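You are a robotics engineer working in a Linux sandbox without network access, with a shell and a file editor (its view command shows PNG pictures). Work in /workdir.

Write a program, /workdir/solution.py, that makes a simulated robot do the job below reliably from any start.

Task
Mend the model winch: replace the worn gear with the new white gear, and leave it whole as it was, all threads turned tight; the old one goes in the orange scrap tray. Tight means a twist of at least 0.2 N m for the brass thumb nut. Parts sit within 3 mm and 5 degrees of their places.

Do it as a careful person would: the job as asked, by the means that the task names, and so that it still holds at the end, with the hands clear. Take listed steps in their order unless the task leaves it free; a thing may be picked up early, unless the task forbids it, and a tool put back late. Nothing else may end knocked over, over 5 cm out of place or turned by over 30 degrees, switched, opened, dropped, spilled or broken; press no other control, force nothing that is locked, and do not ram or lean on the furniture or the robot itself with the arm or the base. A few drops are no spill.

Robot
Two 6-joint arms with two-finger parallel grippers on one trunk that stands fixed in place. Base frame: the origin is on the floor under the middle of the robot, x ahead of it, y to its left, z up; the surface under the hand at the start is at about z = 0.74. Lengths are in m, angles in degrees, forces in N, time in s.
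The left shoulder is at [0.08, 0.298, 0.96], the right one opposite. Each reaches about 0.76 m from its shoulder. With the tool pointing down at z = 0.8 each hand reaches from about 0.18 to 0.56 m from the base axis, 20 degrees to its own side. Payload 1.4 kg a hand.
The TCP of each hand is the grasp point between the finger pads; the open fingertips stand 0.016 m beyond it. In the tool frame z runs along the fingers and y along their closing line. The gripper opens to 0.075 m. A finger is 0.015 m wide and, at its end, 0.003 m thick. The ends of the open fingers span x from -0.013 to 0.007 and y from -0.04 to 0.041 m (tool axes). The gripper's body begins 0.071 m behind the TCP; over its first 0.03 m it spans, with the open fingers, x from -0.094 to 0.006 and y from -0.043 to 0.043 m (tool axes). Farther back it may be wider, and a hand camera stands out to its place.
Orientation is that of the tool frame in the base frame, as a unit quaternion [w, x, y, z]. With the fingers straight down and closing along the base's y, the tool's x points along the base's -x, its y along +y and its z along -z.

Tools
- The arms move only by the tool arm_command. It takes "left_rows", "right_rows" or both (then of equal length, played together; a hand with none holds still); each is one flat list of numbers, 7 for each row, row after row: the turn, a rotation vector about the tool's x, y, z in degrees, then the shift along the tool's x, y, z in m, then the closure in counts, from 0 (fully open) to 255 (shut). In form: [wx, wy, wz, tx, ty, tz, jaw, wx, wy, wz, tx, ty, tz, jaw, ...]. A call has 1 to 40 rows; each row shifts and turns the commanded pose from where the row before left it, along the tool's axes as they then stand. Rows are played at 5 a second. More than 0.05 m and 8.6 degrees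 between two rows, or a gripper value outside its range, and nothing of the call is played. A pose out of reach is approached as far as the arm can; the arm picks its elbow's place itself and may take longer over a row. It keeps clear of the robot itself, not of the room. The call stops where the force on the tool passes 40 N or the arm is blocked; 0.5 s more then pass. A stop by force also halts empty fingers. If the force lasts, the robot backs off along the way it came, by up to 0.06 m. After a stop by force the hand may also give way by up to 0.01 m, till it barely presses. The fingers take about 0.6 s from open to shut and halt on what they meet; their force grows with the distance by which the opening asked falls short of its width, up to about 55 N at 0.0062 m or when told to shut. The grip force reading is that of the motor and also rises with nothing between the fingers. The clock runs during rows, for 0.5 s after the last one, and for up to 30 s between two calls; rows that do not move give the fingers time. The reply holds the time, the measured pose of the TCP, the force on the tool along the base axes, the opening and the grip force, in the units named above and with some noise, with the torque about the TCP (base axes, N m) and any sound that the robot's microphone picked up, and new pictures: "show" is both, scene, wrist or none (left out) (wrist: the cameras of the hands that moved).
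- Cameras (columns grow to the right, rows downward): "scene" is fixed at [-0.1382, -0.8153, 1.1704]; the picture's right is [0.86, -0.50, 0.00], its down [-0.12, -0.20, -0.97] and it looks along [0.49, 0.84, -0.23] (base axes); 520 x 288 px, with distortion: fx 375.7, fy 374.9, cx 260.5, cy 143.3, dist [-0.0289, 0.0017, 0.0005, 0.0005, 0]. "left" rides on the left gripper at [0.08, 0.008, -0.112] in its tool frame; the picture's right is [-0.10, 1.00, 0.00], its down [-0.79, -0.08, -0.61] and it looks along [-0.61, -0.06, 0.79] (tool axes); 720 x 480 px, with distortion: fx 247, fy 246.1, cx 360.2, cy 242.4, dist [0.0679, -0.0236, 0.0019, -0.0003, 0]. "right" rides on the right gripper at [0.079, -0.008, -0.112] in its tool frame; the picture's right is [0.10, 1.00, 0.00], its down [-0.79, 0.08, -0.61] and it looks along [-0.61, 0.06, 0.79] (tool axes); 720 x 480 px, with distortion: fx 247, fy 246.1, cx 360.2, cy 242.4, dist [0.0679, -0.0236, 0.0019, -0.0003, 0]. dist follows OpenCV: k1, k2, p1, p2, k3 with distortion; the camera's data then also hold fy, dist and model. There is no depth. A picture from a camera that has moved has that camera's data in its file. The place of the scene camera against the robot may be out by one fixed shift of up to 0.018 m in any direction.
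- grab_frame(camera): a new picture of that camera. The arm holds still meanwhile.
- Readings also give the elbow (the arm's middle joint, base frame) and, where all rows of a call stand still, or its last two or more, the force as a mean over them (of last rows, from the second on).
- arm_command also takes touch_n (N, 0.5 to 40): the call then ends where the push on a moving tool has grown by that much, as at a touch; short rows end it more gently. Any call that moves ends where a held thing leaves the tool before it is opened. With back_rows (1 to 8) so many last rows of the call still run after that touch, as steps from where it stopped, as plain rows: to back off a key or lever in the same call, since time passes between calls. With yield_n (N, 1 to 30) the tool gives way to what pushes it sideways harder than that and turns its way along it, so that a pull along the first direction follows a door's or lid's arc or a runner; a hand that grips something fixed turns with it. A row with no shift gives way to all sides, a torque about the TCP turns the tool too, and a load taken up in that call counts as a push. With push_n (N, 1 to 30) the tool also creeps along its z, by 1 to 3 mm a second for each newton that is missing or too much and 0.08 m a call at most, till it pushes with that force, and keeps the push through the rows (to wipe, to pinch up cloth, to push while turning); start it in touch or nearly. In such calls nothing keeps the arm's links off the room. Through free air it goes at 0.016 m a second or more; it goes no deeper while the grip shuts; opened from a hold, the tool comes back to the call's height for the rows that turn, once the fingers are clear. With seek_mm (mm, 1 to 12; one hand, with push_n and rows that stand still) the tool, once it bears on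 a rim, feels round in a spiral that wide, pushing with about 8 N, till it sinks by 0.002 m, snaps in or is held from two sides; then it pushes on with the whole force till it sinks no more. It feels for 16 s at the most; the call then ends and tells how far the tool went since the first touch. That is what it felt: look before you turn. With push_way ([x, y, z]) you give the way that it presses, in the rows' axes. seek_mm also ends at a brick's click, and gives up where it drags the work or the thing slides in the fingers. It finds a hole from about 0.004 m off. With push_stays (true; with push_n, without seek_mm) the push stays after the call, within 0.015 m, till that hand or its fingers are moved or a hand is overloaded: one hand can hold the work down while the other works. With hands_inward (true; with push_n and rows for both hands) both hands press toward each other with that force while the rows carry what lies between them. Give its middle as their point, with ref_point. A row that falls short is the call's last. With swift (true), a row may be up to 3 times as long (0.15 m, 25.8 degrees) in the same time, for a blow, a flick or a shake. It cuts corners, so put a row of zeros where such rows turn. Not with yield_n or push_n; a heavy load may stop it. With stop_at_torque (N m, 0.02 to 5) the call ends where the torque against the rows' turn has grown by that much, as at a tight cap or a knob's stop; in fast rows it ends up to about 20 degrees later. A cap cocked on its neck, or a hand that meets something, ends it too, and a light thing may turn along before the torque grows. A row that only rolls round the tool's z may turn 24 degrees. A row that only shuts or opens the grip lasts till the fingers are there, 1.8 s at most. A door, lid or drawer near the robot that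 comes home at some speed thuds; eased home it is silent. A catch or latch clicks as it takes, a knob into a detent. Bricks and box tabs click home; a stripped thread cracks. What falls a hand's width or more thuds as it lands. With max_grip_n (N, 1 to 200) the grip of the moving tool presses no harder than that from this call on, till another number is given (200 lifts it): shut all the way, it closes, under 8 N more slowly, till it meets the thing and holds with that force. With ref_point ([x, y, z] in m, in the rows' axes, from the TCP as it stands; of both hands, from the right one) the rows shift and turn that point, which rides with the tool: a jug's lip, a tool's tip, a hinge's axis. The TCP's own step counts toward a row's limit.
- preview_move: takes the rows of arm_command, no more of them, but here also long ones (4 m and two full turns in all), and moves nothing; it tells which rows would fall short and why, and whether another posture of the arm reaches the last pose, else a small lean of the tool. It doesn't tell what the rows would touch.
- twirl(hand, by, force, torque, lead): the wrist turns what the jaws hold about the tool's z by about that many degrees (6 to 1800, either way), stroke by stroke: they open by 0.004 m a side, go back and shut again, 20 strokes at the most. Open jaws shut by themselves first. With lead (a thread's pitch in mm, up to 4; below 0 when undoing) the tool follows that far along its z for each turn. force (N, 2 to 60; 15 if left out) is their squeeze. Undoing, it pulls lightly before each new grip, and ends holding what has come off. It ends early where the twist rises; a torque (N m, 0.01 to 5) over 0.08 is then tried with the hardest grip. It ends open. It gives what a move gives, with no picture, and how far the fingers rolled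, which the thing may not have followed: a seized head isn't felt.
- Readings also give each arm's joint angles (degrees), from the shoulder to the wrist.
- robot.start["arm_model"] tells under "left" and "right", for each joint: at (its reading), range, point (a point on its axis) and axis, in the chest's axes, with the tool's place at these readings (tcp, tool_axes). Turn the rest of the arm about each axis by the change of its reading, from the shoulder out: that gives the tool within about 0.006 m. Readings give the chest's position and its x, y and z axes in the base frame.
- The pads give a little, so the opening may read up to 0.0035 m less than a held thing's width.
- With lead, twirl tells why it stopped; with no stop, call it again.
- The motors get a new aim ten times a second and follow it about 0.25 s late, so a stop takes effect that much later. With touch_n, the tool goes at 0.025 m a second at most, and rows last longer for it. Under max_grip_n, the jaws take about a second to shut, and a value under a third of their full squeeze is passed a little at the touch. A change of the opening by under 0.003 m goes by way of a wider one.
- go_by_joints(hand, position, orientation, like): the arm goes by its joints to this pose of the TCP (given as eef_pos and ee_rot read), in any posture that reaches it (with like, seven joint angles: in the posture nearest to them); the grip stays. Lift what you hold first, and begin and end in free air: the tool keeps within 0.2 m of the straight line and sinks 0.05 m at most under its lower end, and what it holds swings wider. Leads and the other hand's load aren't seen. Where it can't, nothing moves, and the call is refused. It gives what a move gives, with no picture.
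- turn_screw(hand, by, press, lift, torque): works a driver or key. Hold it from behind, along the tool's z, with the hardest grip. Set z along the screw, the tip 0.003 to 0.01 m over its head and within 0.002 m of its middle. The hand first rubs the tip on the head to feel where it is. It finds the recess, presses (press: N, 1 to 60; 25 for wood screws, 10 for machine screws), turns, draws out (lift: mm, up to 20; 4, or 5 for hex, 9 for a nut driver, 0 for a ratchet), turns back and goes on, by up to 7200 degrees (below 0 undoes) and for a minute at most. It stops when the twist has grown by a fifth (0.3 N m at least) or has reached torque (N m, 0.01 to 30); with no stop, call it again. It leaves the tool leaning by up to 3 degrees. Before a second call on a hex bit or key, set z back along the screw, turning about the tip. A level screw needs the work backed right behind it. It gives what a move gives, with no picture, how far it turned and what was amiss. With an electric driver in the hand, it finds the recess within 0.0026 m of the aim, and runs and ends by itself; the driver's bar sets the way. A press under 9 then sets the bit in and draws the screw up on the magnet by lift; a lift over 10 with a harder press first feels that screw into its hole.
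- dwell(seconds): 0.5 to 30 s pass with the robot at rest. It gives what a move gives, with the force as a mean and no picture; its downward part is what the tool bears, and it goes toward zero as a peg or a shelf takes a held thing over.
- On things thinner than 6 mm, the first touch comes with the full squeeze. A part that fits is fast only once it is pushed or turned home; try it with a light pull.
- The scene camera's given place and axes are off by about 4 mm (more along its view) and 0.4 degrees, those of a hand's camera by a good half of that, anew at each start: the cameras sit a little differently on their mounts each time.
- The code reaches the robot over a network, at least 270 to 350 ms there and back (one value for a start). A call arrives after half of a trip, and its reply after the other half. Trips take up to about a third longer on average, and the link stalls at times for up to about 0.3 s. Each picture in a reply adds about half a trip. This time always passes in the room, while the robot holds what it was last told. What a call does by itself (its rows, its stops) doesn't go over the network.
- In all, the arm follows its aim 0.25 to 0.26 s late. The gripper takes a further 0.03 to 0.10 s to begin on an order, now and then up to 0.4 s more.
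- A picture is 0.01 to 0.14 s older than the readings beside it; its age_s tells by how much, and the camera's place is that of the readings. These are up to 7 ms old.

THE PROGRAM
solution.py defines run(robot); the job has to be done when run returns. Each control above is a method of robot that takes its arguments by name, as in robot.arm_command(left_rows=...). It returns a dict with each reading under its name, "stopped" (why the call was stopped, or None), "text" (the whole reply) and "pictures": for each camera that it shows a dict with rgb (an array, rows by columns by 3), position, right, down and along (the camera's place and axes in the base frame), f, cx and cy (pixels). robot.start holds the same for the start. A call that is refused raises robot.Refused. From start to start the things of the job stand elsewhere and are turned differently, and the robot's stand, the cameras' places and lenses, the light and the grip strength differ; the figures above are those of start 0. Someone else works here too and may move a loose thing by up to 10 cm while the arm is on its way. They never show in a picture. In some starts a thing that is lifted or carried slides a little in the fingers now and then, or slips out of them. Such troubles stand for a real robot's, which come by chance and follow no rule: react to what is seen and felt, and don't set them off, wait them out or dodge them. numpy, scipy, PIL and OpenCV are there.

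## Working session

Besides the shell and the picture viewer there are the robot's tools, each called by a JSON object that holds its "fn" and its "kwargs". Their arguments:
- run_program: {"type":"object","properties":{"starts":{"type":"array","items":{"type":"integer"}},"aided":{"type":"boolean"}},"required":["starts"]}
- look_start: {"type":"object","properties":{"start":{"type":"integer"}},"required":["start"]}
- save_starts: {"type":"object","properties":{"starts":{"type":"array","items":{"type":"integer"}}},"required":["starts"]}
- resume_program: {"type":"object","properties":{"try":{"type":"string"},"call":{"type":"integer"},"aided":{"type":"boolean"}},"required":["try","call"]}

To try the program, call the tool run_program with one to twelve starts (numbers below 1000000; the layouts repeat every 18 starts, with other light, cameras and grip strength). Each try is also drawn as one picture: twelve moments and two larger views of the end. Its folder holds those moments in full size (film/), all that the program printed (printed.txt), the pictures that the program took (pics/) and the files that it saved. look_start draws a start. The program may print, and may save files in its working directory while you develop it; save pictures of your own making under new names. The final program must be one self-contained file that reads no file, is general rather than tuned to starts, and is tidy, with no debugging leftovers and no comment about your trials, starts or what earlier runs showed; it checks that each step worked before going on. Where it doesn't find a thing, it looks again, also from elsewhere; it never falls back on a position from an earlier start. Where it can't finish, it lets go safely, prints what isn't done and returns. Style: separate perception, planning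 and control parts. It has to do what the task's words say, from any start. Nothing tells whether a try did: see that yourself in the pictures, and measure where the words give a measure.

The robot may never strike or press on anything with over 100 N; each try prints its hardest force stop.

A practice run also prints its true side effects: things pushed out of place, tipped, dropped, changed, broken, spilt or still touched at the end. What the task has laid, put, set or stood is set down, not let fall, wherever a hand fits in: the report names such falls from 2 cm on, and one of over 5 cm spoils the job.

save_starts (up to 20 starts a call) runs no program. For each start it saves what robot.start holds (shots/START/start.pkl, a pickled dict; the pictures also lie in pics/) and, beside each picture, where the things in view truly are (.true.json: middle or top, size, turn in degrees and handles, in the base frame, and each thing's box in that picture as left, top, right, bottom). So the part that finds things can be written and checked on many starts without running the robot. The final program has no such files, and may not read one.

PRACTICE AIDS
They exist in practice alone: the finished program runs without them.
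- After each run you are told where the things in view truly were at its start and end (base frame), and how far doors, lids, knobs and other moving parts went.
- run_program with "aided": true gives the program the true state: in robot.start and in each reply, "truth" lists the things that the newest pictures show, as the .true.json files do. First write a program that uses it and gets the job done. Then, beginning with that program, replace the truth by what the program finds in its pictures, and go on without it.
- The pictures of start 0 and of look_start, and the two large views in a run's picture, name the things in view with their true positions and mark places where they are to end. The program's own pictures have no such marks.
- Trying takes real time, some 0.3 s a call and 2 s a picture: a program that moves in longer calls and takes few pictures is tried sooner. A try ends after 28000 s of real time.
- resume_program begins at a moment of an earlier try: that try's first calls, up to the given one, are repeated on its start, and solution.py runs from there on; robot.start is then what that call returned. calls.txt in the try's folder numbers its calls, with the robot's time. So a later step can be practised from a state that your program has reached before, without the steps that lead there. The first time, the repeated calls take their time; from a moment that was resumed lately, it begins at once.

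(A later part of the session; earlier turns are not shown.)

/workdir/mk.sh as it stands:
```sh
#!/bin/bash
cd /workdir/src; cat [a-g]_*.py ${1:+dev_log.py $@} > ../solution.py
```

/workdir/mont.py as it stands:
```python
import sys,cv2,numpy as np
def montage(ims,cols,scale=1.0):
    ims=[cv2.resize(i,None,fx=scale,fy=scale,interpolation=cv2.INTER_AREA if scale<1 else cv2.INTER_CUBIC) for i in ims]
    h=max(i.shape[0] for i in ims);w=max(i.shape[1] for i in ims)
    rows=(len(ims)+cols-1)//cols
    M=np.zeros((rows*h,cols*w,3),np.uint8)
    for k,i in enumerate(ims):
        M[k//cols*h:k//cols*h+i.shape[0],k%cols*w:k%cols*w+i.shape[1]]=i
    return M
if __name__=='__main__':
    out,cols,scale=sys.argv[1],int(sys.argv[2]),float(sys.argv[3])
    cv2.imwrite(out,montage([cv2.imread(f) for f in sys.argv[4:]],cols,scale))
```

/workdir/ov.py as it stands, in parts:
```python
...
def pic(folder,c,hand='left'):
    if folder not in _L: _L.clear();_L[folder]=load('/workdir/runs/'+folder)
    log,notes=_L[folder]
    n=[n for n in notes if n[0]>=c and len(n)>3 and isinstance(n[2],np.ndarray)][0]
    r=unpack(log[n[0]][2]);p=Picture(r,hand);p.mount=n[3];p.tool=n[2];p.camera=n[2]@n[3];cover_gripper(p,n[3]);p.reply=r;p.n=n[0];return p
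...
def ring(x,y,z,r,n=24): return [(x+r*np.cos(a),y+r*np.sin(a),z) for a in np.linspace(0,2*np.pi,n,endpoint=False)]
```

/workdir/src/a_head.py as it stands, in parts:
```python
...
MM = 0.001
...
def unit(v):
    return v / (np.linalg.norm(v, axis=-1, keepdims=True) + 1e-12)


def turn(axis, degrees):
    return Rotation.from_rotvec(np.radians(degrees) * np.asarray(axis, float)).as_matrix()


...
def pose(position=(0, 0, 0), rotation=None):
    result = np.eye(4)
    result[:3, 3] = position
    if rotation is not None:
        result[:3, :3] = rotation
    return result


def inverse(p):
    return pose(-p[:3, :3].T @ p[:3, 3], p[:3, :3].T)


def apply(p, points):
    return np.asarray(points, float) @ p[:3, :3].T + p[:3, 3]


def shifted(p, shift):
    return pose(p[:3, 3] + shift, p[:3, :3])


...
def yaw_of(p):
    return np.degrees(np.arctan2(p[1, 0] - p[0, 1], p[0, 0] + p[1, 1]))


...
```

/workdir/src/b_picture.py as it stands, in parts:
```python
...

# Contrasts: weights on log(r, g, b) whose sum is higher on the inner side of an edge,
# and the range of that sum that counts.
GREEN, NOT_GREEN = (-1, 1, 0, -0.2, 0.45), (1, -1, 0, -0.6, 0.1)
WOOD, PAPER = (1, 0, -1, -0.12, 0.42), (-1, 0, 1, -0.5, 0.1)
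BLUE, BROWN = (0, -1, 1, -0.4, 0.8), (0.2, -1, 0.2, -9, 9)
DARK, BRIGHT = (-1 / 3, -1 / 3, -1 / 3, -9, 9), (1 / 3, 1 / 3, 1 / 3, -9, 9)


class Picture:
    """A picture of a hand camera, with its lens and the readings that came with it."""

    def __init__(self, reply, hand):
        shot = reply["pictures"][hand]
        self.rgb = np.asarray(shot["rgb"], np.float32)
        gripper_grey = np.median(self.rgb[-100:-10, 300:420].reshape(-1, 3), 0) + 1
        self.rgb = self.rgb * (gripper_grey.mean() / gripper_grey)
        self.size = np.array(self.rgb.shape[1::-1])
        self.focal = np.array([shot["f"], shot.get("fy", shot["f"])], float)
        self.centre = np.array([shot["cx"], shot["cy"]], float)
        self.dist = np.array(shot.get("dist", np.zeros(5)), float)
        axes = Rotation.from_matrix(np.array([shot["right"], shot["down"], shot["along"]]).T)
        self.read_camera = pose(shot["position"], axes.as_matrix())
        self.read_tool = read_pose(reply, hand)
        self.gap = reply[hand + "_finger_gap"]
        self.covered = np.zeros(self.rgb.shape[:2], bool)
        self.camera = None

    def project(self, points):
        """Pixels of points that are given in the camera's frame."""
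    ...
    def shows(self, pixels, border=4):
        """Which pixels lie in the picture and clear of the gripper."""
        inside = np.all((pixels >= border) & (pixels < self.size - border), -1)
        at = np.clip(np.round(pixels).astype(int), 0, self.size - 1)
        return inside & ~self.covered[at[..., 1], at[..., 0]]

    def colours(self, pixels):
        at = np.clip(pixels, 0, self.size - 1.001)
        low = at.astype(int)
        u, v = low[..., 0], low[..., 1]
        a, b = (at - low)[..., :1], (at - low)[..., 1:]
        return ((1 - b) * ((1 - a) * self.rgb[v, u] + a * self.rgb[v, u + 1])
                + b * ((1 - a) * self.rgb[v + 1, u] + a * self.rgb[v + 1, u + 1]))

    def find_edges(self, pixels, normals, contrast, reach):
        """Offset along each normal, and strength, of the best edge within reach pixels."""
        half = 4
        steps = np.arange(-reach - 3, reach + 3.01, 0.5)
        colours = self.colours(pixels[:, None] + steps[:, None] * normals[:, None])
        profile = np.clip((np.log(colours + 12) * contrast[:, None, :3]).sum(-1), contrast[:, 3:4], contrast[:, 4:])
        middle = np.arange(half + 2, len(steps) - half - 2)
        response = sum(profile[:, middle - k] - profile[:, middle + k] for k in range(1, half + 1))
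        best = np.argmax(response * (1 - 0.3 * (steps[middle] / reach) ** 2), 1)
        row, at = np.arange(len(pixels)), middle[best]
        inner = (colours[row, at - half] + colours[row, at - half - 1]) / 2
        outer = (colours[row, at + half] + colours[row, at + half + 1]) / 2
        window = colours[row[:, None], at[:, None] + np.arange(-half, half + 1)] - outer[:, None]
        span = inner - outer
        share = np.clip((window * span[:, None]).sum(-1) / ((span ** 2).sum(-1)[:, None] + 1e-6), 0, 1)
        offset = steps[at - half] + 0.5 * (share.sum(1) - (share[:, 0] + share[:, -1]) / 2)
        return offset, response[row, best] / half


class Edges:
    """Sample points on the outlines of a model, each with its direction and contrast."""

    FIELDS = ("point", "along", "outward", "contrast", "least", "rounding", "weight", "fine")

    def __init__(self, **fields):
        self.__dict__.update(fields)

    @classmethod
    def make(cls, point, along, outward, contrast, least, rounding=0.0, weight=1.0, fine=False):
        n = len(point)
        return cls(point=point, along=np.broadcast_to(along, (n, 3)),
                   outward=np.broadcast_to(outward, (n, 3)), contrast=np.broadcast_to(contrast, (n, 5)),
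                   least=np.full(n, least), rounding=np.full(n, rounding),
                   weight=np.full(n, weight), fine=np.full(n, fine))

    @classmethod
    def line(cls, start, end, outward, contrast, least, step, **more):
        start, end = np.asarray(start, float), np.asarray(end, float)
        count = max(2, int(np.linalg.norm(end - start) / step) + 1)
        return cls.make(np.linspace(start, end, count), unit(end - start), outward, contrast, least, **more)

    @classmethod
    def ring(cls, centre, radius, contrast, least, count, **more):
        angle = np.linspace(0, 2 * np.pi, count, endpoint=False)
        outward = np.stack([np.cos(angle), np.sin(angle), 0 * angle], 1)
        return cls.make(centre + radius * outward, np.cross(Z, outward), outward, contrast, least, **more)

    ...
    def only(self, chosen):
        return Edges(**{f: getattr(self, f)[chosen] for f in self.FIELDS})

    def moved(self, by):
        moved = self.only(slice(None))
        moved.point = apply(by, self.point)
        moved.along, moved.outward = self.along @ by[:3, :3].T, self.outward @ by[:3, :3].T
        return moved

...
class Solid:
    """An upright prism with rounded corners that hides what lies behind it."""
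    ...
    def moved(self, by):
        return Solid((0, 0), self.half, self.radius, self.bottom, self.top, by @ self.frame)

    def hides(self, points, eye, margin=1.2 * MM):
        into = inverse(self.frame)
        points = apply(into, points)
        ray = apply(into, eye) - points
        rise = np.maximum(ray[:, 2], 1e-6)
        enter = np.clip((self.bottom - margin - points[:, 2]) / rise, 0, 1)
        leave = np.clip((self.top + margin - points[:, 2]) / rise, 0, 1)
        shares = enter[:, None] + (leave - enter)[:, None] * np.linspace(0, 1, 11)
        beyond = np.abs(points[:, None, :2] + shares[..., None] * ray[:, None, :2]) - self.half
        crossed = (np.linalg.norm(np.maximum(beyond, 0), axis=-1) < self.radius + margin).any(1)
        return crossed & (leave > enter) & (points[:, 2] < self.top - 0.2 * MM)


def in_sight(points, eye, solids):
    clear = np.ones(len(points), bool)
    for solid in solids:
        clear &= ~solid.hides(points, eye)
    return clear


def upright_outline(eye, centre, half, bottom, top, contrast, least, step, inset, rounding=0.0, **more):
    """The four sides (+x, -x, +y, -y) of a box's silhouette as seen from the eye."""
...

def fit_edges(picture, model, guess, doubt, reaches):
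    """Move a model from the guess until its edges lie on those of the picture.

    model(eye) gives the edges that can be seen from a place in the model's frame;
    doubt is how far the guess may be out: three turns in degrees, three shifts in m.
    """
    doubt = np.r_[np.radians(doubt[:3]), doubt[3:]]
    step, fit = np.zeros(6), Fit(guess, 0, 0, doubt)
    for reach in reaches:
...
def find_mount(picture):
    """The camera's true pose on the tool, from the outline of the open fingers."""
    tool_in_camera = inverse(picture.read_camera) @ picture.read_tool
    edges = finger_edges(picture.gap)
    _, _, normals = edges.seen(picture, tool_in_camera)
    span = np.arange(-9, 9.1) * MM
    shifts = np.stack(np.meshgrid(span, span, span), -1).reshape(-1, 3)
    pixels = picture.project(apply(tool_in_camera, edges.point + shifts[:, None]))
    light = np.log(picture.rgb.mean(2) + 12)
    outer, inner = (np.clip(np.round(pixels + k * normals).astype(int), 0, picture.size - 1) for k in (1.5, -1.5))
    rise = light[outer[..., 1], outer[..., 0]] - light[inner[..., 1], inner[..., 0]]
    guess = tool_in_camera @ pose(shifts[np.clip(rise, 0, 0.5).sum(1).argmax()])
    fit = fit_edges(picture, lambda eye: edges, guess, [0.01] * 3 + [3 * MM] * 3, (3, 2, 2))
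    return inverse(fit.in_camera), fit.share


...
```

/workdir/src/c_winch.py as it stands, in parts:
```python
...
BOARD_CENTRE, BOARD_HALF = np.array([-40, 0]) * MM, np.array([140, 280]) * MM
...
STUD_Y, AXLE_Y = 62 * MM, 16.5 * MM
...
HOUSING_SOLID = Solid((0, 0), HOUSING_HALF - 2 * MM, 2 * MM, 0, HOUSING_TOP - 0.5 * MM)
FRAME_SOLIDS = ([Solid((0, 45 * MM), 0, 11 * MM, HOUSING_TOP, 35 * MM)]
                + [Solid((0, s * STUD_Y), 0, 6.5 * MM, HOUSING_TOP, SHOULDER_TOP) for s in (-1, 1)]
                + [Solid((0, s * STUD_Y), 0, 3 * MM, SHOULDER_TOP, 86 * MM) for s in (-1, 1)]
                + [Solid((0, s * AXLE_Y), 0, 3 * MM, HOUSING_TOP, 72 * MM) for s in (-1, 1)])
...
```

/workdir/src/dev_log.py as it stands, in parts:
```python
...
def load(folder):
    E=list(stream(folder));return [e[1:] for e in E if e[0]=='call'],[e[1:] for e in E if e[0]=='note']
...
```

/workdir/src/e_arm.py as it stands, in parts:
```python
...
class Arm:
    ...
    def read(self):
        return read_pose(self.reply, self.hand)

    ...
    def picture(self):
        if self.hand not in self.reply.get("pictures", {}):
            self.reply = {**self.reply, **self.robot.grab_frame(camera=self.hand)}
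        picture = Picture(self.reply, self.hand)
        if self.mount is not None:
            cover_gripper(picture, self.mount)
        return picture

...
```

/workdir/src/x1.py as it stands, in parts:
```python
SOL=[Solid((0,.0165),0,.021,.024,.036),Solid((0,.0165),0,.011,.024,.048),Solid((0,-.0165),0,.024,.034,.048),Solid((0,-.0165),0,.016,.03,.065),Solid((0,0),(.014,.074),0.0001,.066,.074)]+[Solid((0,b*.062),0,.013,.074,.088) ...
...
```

```bash
cd /workdir; python - <<'E'
s=open('src/b_picture.py').read()
a=s.index("# Contrasts:");b=s.index("class Picture:")
s=s[:a]+'''# Contrasts: weights on log(r, g, b) whose sum is higher on the inner side of an edge,
# and the range of that sum that counts.
GREEN, NOT_GREEN = (-1, 1, 0, -0.2, 0.45), (1, -1, 0, -0.6, 0.1)
WOOD, PAPER = (1, 0, -1, -0.12, 0.42), (-1, 0, 1, -0.5, 0.1)
BLUE, BROWN, STEEL = (0, -1, 1, -0.4, 0.8), (0.2, -1, 0.2, -9, 9), (0, -1, 1, -0.4, 0.1)
DARK, BRIGHT = (-1 / 3, -1 / 3, -1 / 3, -9, 9), (1 / 3, 1 / 3, 1 / 3, -9, 9)
WHITE, NOT_WHITE = (0, 0, 1, -9, 9), (0, 0, -1, -9, 9)
RED, NOT_RED, LIT_RED = (1, -1, 0, 0.1, 0.9), (-1, 1, 0, -0.9, -0.1), (1, -0.6, 0, -9, 9)
BRASS, ORANGE = (0.3, 0.7, -1, 0.25, 0.9), (1, 0, -1, 0.4, 1.2)

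# Hues as log(r / g) and log(g / b).
HUES = {"wood": (0.13, 0.28), "pale": (-0.03, -0.02), "green": (-0.46, 0.33), "blue": (-0.34, -0.74),
        "orange": (0.59, 0.66), "brass": (0.21, 0.8), "red": (0.85, 0.12)}


'''+s[b:]
s=s.replace('''        self.size = np.array(self.rgb.shape[1::-1])
''','''        self.logs = np.log(self.rgb + 12)
        self.size = np.array(self.rgb.shape[1::-1])
''')
s=s.replace('''    def find_edges(self''','''    def rise(self, pixels, normals, contrast):
        """How much each contrast is higher just inside these pixels than just outside."""
        levels = []
        for side in (-1.2, 1.2):
            at = np.clip(np.round(pixels + side * normals).astype(int), 0, self.size - 1)
            level = (self.logs[at[..., 1], at[..., 0]] * contrast[:, :3]).sum(-1)
            levels.append(np.clip(level, contrast[:, 3], contrast[:, 4]))
        return levels[0] - levels[1]

    def find_edges(self''')
s=s.replace('''    @classmethod
    def join(cls''','''    @classmethod
    def teeth(cls, height, radius, count, contrast, least):
        flanks = []
        for side in (-1, 1):
            angle = (np.arange(count) + side * 0.24) * 2 * np.pi / count
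            radial = np.stack([np.cos(angle), np.sin(angle), 0 * angle], 1)
            across = side * np.cross(Z, radial)
            flanks.append(cls.make(radius * radial + height * Z, unit(radial - 0.3 * across), across, contrast, least))
        return cls.join(flanks)

    @classmethod
    def join(cls''')
s=s.replace('''    def hides(self, points''','''    def corners(self, margin=0.0):
        angle = np.arange(0.5, 12) * np.pi / 6
        ways = np.stack([np.cos(angle), np.sin(angle)], 1)
        rim = np.sign(ways) * self.half + ways * (self.radius + margin)
        return apply(self.frame, [(*xy, z) for xy in rim for z in (self.bottom, self.top)])

    def distance(self, points):
        points = apply(inverse(self.frame), points)
        aside = np.linalg.norm(np.maximum(np.abs(points[:, :2]) - self.half, 0), axis=1) - self.radius
        return np.maximum(aside, np.maximum(points[:, 2] - self.top, self.bottom - points[:, 2]))

    def hides(self, points''')
s=s.replace('''def fit_edges(picture''','''def search_edges(picture, model, guesses, shifts):
    """Of all guesses (poses in the camera's frame) with all shifts, the one that suits the picture best."""
    best, best_score = guesses[0], -np.inf
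    for guess in guesses:
        edges = model(inverse(guess)[:3, 3])
        points, _, normals = edges.seen(picture, guess)
        pixels = picture.project(apply(guess, points + shifts[:, None]))
        rise = np.clip(picture.rise(pixels, normals, edges.contrast) / edges.least, -1, 2.5)
        scores = (rise * edges.weight * picture.shows(pixels)).sum(1)
        if scores.max() > best_score:
            best, best_score = guess @ pose(shifts[scores.argmax()]), scores.max()
    return best


def grid(*spans):
    return np.stack(np.meshgrid(*spans, indexing="ij"), -1).reshape(-1, len(spans))


def fit_edges(picture''')
a=s.index("    _, _, normals = edges.seen(picture, tool_in_camera)");b=s.index("    fit = fit_edges(picture, lambda eye: edges, guess")
s=s[:a]+'''    span = np.arange(-9, 9.1) * MM
    guess = search_edges(picture, lambda eye: edges, [tool_in_camera], grid(span, span, span))
'''+s[b:]
open('src/b_picture.py','w').write(s)
E
cat > src/c_xparts.py <<'E'
# ======================================================================================
# The loose parts
# ======================================================================================

BORE = 3.25 * MM


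class Part:
    """A loose thing. Its frame has its origin in the middle of its foot; place is that frame, if known."""

    half, radius, height = np.zeros(2), 0.0, 0.0
    hue = None
    period = 360      # turn after which its edges look the same
    turns = (0,)      # turns to try when its edges are sought
    round = True
    width = 0.0       # between the pads
    tip_height = 0.0  # of the fingertips over its foot
    least_share = 0.5

    def __init__(self, name, home=None):
        self.name, self.home, self.place = name, home, home
        self.hand = None

    def solids(self):
        return [Solid((0, 0), self.half, self.radius, 0, self.height)]

    def likeness(self, hues, light):
        return hues == list(HUES).index(self.hue)

    def outline(self):
        """Height, half size and corner radius of the face that stands out most from above."""
        return 0.7 * self.height, self.half, self.radius


class Nut(Part):
    radius, height, hue = 13 * MM, 14 * MM, "brass"
    width, tip_height = 26 * MM, 3 * MM
    least_share = 0.3

    def edges(self, eye):
        top, foot = (Edges.ring(Z * z, 12.8 * MM, BRASS, 0.15, 48) for z in (self.height, 0))
        near = (top.outward * (eye - top.point)).sum(1) > 0
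        either = [Edges.ring(Z * self.height, 12.8 * MM, c, 0.12, 48, weight=0.5, fine=True).only(near)
                  for c in (DARK, BRIGHT)]
        return Edges.join([top.only(~near), foot.only(near)] + either)


class Gear(Part):
    radius, height, hue = 22.5 * MM, 24 * MM, "pale"
    turns = np.arange(6) * 360 / 28 / 6
    width, tip_height = 17.4 * MM, 12.5 * MM
    contrast = WHITE

    def solids(self):
        return [Solid((0, 0), 0, self.radius, 0, 10 * MM), Solid((0, 0), 0, 10 * MM, 10 * MM, self.height)]

    def outline(self):
        return 8 * MM, self.half, self.radius

    def edges(self, eye):
        teeth = Edges.teeth(10 * MM, 20.9 * MM, 28, self.contrast, 0.12)
        bore = Edges.ring(Z * self.height, BORE, DARK, 0.15, 14, weight=2.0)
        return Edges.join([teeth.only(in_sight(teeth.point, eye, self.solids()[1:])), bore])


class WornGear(Gear):
    hue, contrast, least_share = "wood", (1, 0, 0, -9, 9), 0.35

    def likeness(self, hues, light):
        return super().likeness(hues, light) & (light < 0.62)


class Drum(Part):
    radius, height, hue = 25.5 * MM, 41 * MM, "red"
    turns = np.arange(6) * 360 / 32 / 6
    width, tip_height = 47 * MM, 11 * MM

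    def solids(self):
        return [Solid((0, 0), 0, 12 * MM, 0, 12 * MM), Solid((0, 0), 0, self.radius, 12 * MM, 22 * MM),
                Solid((0, 0), 0, 13 * MM, 22 * MM, 38 * MM), Solid((0, 0), 0, 17 * MM, 38 * MM, self.height)]

    def outline(self):
        return 24 * MM, self.half, self.radius

    def edges(self, eye):
        teeth = Edges.teeth(21.5 * MM, 23.9 * MM, 32, LIT_RED, 0.08)
        flange = Edges.ring(Z * self.height, 17 * MM, RED, 0.2, 48)
        behind = eye + (flange.point - eye) * (eye[2] - 21 * MM) / (eye[2] - self.height)
        clear = np.hypot(*behind[:, :2].T) > self.radius + 1 * MM
        bore = Edges.ring(Z * self.height, BORE, NOT_RED, 0.15, 14, weight=2.0)
        return Edges.join([teeth.only(in_sight(teeth.point, eye, self.solids()[2:])), flange.only(clear), bore])


class Bar(Part):
    half, height, hue = np.array([14, 74]) * MM, 8 * MM, "pale"
    period, turns, round = 180, np.arange(-6, 6.1), False
    width, tip_height = 28 * MM, 0.5 * MM

    def edges(self, eye):
        sides = upright_outline(eye, (0, 0), self.half, 0, self.height, STEEL, 0.1, 4 * MM, 2 * MM)
        holes = [Edges.ring(np.array([0, y, self.height]), BORE, NOT_WHITE, 0.15, 12, weight=1.5)
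                 for y in (-STUD_Y, -AXLE_Y, AXLE_Y, STUD_Y)]
        return Edges.join([side for side in sides if side.point[0, 2] > 0] + holes)


class Tray(Part):
    half, radius, height, hue = np.array([48, 38]) * MM, 2 * MM, 20 * MM, "orange"
    period, turns, round = 180, np.arange(-8, 8.1, 2), False
    floor, least_share = 4 * MM, 0.4

    def solids(self):
        return ([Solid((s * 47.5 * MM, 0), (2.5 * MM, 40 * MM), 0, 0, self.height) for s in (-1, 1)]
                + [Solid((0, s * 37.5 * MM), (50 * MM, 2.5 * MM), 0, 0, self.height) for s in (-1, 1)])

    def edges(self, eye):
        return Edges.join(upright_outline(eye, (0, 0), self.half + self.radius, 0, self.height,
                                          ORANGE, 0.2, 5 * MM, 6 * MM))


CELL = 3 * MM


def spot(picture, part, solids):
    """Rough places on or beside the board where the picture shows something like the part, best first."""
    height, half, radius = part.outline()
    xs, ys = (np.arange(c - h - 0.13, c + h + 0.13, CELL) for c, h in zip(BOARD_CENTRE, BOARD_HALF))
    points = grid(xs, ys, [height]).reshape(len(xs), len(ys), 3)
    pixels = picture.pixels(points)
    hidden = np.zeros(picture.covered.shape, np.uint8)
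    for solid in solids:
        cv2.fillConvexPoly(hidden, cv2.convexHull(np.round(picture.pixels(solid.corners(1 * MM))).astype(np.int32)), 1)
    at = np.clip(np.round(pixels).astype(int), 0, picture.size - 1)
    seen = picture.shows(pixels) & (hidden[at[..., 1], at[..., 0]] == 0)
    seen &= unit(picture.camera[:3, 3] - points)[..., 2] > 0.4
    logs = np.log(picture.colours(pixels) + 12)
    hues = np.linalg.norm(-np.diff(logs)[..., None, :] - np.array(list(HUES.values())), axis=-1).argmin(-1)
    wood = seen & (hues == 0)
    if wood.sum() < 50:
        return []
    like = (part.likeness(hues, np.exp(logs.mean(-1) - np.median(logs.mean(-1)[wood]))) & seen).astype(np.float32)
    span = CELL * np.arange(-(n := int((np.hypot(*half) + radius) / CELL) + 5), n + 1)
    around = grid(span, span).reshape(len(span), len(span), 2)
    scores, yaws = [], [0] if part.round else np.arange(0, 180, 6)
    for yaw in yaws:
        beyond = np.abs(around @ turn(Z, yaw)[:2, :2]) - half
        beyond = np.linalg.norm(np.maximum(beyond, 0), axis=-1) + np.minimum(beyond.max(-1), 0) - radius
        score = 0
        for sign, region in ((1, beyond < 0), (-1, (beyond > 3 * MM) & (beyond < 12 * MM))):
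            kernel = (region / region.sum()).astype(np.float32)
            share, alike = (cv2.filter2D(m, -1, kernel, borderType=cv2.BORDER_CONSTANT) for m in (seen.astype(np.float32), like))
            score = score + sign * alike / np.maximum(share, 0.7 if sign > 0 else 0.3)
        scores.append(score)
    best, found = np.max(scores, 0), []
    while best.max() > 0.45 and len(found) < 3:
        i, j = np.unravel_index(best.argmax(), best.shape)
        found.append((best[i, j], pose((xs[i], ys[j], 0), turn(Z, yaws[np.argmax(np.array(scores)[:, i, j])]))))
        best[np.hypot(points[..., 0] - xs[i], points[..., 1] - ys[j]) < radius + half.max() + 10 * MM] = 0
    return found


def visible_edges(part, place, solids):
    """The model of a part for edge fitting, without what the solids hide."""
    solids = [solid.moved(inverse(place)) for solid in solids]

    def model(eye):
        edges = part.edges(eye)
        return edges.only(in_sight(edges.point, eye, solids))
    return model


def measure(picture, part, guess, solids, span=6 * MM):
    """The exact place of a part that stands within span of the guess, or None."""
    model = visible_edges(part, guess, solids)
    steps = np.arange(-span, span + 1e-6, 0.75 * MM)
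    starts = [inverse(picture.camera) @ guess @ pose(rotation=turn(Z, yaw)) for yaw in part.turns]
    start = search_edges(picture, model, starts, grid(steps, steps, [0]))
    fit = fit_edges(picture, model, start, [0.7, 0.7, 2, 2 * MM, 2 * MM, 0.5 * MM], (2, 2, 2))
    measure.fit = fit
    return picture.camera @ fit.in_camera if fit.share > part.least_share and fit.matched >= 15 else None


E
./mk.sh x1.py; cat > t_parts.py <<'E'
exec(open('/workdir/ov.py').read())
import time
F='013_start8';log,notes=load('runs/'+F)
def P(x,y,z=0,yaw=0): return pose(np.array([x,y,z])*MM,turn(Z,yaw))
WS=[HOUSING_SOLID]+FRAME_SOLIDS
tests=[(Gear('white'),P(75,-46),(3,30,33,67,79,87,93,100)),(Nut('nut'),P(-88,129),(32,33,67,77,91)),(Nut('nut'),P(-88,-113),(66,67,77,88)),
 (Drum('drum'),P(0,141),(91,93)),(Drum('drum'),P(0,-16.5,24),(75,79,82,85,86)),(Bar('bar'),P(-116,1,7),(76,77,91,100)),(Bar('bar'),P(0,0,66),(68,70,72)),(Tray('tray'),P(19,-178,0,-107),(2,33,36,66,100)),(WornGear('worn'),P(0,16.5,24),(93,96,98)),(Nut('nut'),P(0,62,74),(2,3,4,5))]
for part,g,calls in tests:
    for c in calls:
        p=pic(F,c);t=time.time();sp=spot(p,part,WS+(SOL if c<73 else SOL[:4])) if g[2,3]<.01 else [];t1=time.time()
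        m=measure(p,part,shifted(g,np.array([2,-1.5,0])*MM),WS[1:] if g[2,3]>.01 else WS);f=measure.fit;q=p.camera@f.in_camera
        print(part.name,p.n,[(round(float(s),2),(x[:2,3]*1e3).round().tolist(),round(yaw_of(x))) for s,x in sp],'|',(q[:3,3]*1e3).round(1),np.degrees(q[:2,2]).round(1),round(yaw_of(q),1),f.matched,f.expected,'OK' if m is not None else '--','%.2f %.2f'%(t1-t,time.time()-t1))
E
python t_parts.py
```

```text
white 3 [(0.79, [74.0, -47.0], 0), (0.61, [197.0, -14.0], 0), (0.49, [200.0, 19.0], 0)] | [ 75.6 -46.1  -0. ] [-0.  0.] 5.9 60 60 OK 0.05 0.03
white 30 [(0.49, [-181.0, 4.0], 0), (0.45, [-181.0, 37.0], 0)] | [ 71.  -53.5  -0. ] [ 0. -0.] 0.0 0 0 -- 0.04 0.02
white 33 [(0.77, [74.0, -47.0], 0)] | [ 75.4 -46.2  -0.1] [-0.1 -0.1] 5.7 70 70 OK 0.03 0.03
white 68 [(0.65, [71.0, -47.0], 0), (0.54, [206.0, -5.0], 0)] | [ 75.6 -46.6  -0. ] [-0.1  0.1] 5.6 60 60 OK 0.03 0.03
white 79 [(0.7, [74.0, -47.0], 0), (0.59, [-121.0, 52.0], 0), (0.56, [-121.0, -56.0], 0)] | [ 75.6 -46.9   0. ] [-0.   0.1] 5.6 63 63 OK 0.03 0.03
white 87 [(0.72, [74.0, -47.0], 0), (0.6, [-121.0, -56.0], 0), (0.59, [209.0, -5.0], 0)] | [ 75.6 -47.    0. ] [-0.1  0. ] 5.6 60 60 OK 0.04 0.04
white 93 [(0.57, [212.0, -14.0], 0), (0.56, [-121.0, 52.0], 0), (0.55, [-121.0, -59.0], 0)] | [ 75.2 -46.7   0. ] [ 0.2 -0.1] 4.8 36 37 OK 0.03 0.03
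white 100 [(0.73, [74.0, -47.0], 0), (0.61, [-121.0, -56.0], 0), (0.59, [-121.0, 52.0], 0)] | [ 75.6 -46.4  -0. ] [0.  0.1] 5.7 61 62 OK 0.04 0.03
nut 32 [(0.97, [-88.0, 130.0], 0)] | [-88.  129.4  -0.2] [-0.3  0.1] 0.0 52 92 OK 0.03 0.01
nut 33 [(0.94, [-88.0, 130.0], 0)] | [-88.5 129.4  -0.1] [0. 0.] -0.0 45 94 OK 0.03 0.01
nut 68 [(0.77, [200.0, -41.0], 0)] | [-86.7 121.5   0. ] [-0. -0.] 0.0 0 0 -- 0.03 0.01
nut 77 [(0.97, [-88.0, -113.0], 0)] | [-92.  121.5  -0. ] [ 0. -0.] 0.0 0 0 -- 0.03 0.01
nut 91 [(0.98, [-88.0, 130.0], 0), (0.67, [212.0, 67.0], 0)] | [-88.  129.   -0.1] [0.  0.1] 0.0 55 94 OK 0.03 0.01
nut 66 [(0.93, [-88.0, -113.0], 0), (0.93, [-88.0, 130.0], 0), (0.58, [-58.0, -362.0], 0)] | [ -88.6 -113.9   -0.2] [-0.3  0. ] 0.0 48 90 OK 0.03 0.01
nut 68 [(0.77, [200.0, -41.0], 0)] | [ -92.  -120.5    0. ] [-0. -0.] 0.0 0 0 -- 0.03 0.01
nut 77 [(0.97, [-88.0, -113.0], 0)] | [ -88.1 -114.4   -0.1] [-0.2  0. ] -0.0 28 64 OK 0.03 0.01
nut 88 [(0.8, [197.0, -35.0], 0)] | [ -89.5 -116.8   -0. ] [ 0. -0.] 0.0 16 35 OK 0.03 0.01
drum 91 [(0.93, [2.0, 142.0], 0), (0.65, [221.0, 169.0], 0)] | [  0.9 141.4  -0. ] [-0.1 -0.4] -0.3 58 68 OK 0.03 0.03
drum 93 [] | [ -1.5 132.8  -0. ] [ 0. -0.] 9.4 0 11 -- 0.03 0.03
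drum 75 [] | [  0.3 -16.9  24.2] [-0.2  0.2] 3.2 26 61 -- 0.00 0.03
drum 79 [] | [ -0.  -16.3  24.2] [-0.1 -0.3] -0.0 55 59 OK 0.00 0.03
drum 82 [] | [ -0.  -16.3  24.3] [-0.2 -0.2] -0.0 58 63 OK 0.00 0.03
drum 85 [] | [ -0.1 -16.3  24.4] [-0.1 -0.2] 0.0 55 63 OK 0.00 0.03
drum 86 [] | [ -0.1 -16.9  24.3] [-0.2 -0.1] 0.3 38 42 OK 0.00 0.03
bar 76 [(0.92, [-118.0, -2.0], 0), (0.5, [-118.0, 82.0], 0)] | [-116.8    1.2    7.1] [ 0.  -0.4] -0.2 83 87 OK 0.24 0.09
bar 77 [(0.96, [-118.0, -2.0], 0), (0.52, [-118.0, 82.0], 0), (0.45, [110.0, -173.0], 0)] | [-116.5    0.9    7.2] [0.1 0.4] -0.3 126 129 OK 0.25 0.09
bar 91 [(0.49, [203.0, -20.0], 6), (0.47, [113.0, 166.0], 0), (0.45, [-190.0, 202.0], 0)] | [-114.6    0.9    7. ] [ 0.1 -0.1] 1.4 13 13 -- 0.25 0.07
bar 100 [(0.96, [-124.0, -5.0], 0), (0.48, [-118.0, -89.0], 6), (0.46, [-190.0, -137.0], 0)] | [-116.4    0.9    7.2] [0.2 0.4] -0.0 92 92 OK 0.25 0.07
bar 68 [] | [ 0.1 -0.  66.5] [0.1 0.1] -0.5 88 110 OK 0.00 0.08
bar 70 [] | [ 0.  -0.1 66.6] [0.2 0. ] -0.6 92 110 OK 0.00 0.08
bar 72 [] | [-0.3 -0.2 66.2] [ 0.1 -0.5] -0.2 58 70 OK 0.00 0.08
tray 3 [] | [  17.8 -180.5   -0. ] [0. 0.] -106.9 18 18 OK 0.35 0.04
tray 33 [(0.9, [20.0, -176.0], 72)] | [  19.  -179.9   -0.3] [-0.1 -1. ] -106.7 31 40 OK 0.36 0.04
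tray 36 [(0.85, [20.0, -176.0], 72)] | [  19.  -179.6   -0.5] [-0.3 -1.7] -106.5 35 40 OK 0.36 0.04
tray 66 [(0.59, [26.0, -152.0], 174)] | [  20.2 -181.2   -0.2] [0.1 0. ] -107.1 20 34 OK 0.35 0.04
tray 100 [] | [  22.9 -179.3    0. ] [0. 0.] -106.4 9 11 -- 0.35 0.04
worn 93 [] | [-0.  16.8 24. ] [ 0.2 -0. ] -0.1 42 48 OK 0.00 0.02
worn 96 [] | [-0.  16.9 24. ] [ 0.3 -0.1] 12.5 25 32 OK 0.00 0.02
worn 98 [] | [ 0.  15.9 24. ] [0.2 0.2] 12.0 24 26 OK 0.00 0.02
nut 3 [] | [-0.  62.  73.8] [ 0.  -0.2] 0.0 44 90 OK 0.00 0.01
nut 3 [] | [-0.  62.  73.8] [ 0.  -0.2] 0.0 44 90 OK 0.00 0.01
nut 4 [] | [-0.3 61.7 73.5] [ 0. -0.] 0.0 49 90 OK 0.00 0.01
nut 5 [] | [-0.3 61.6 73.5] [ 0.  -0.1] 0.0 55 92 OK 0.00 0.01
```

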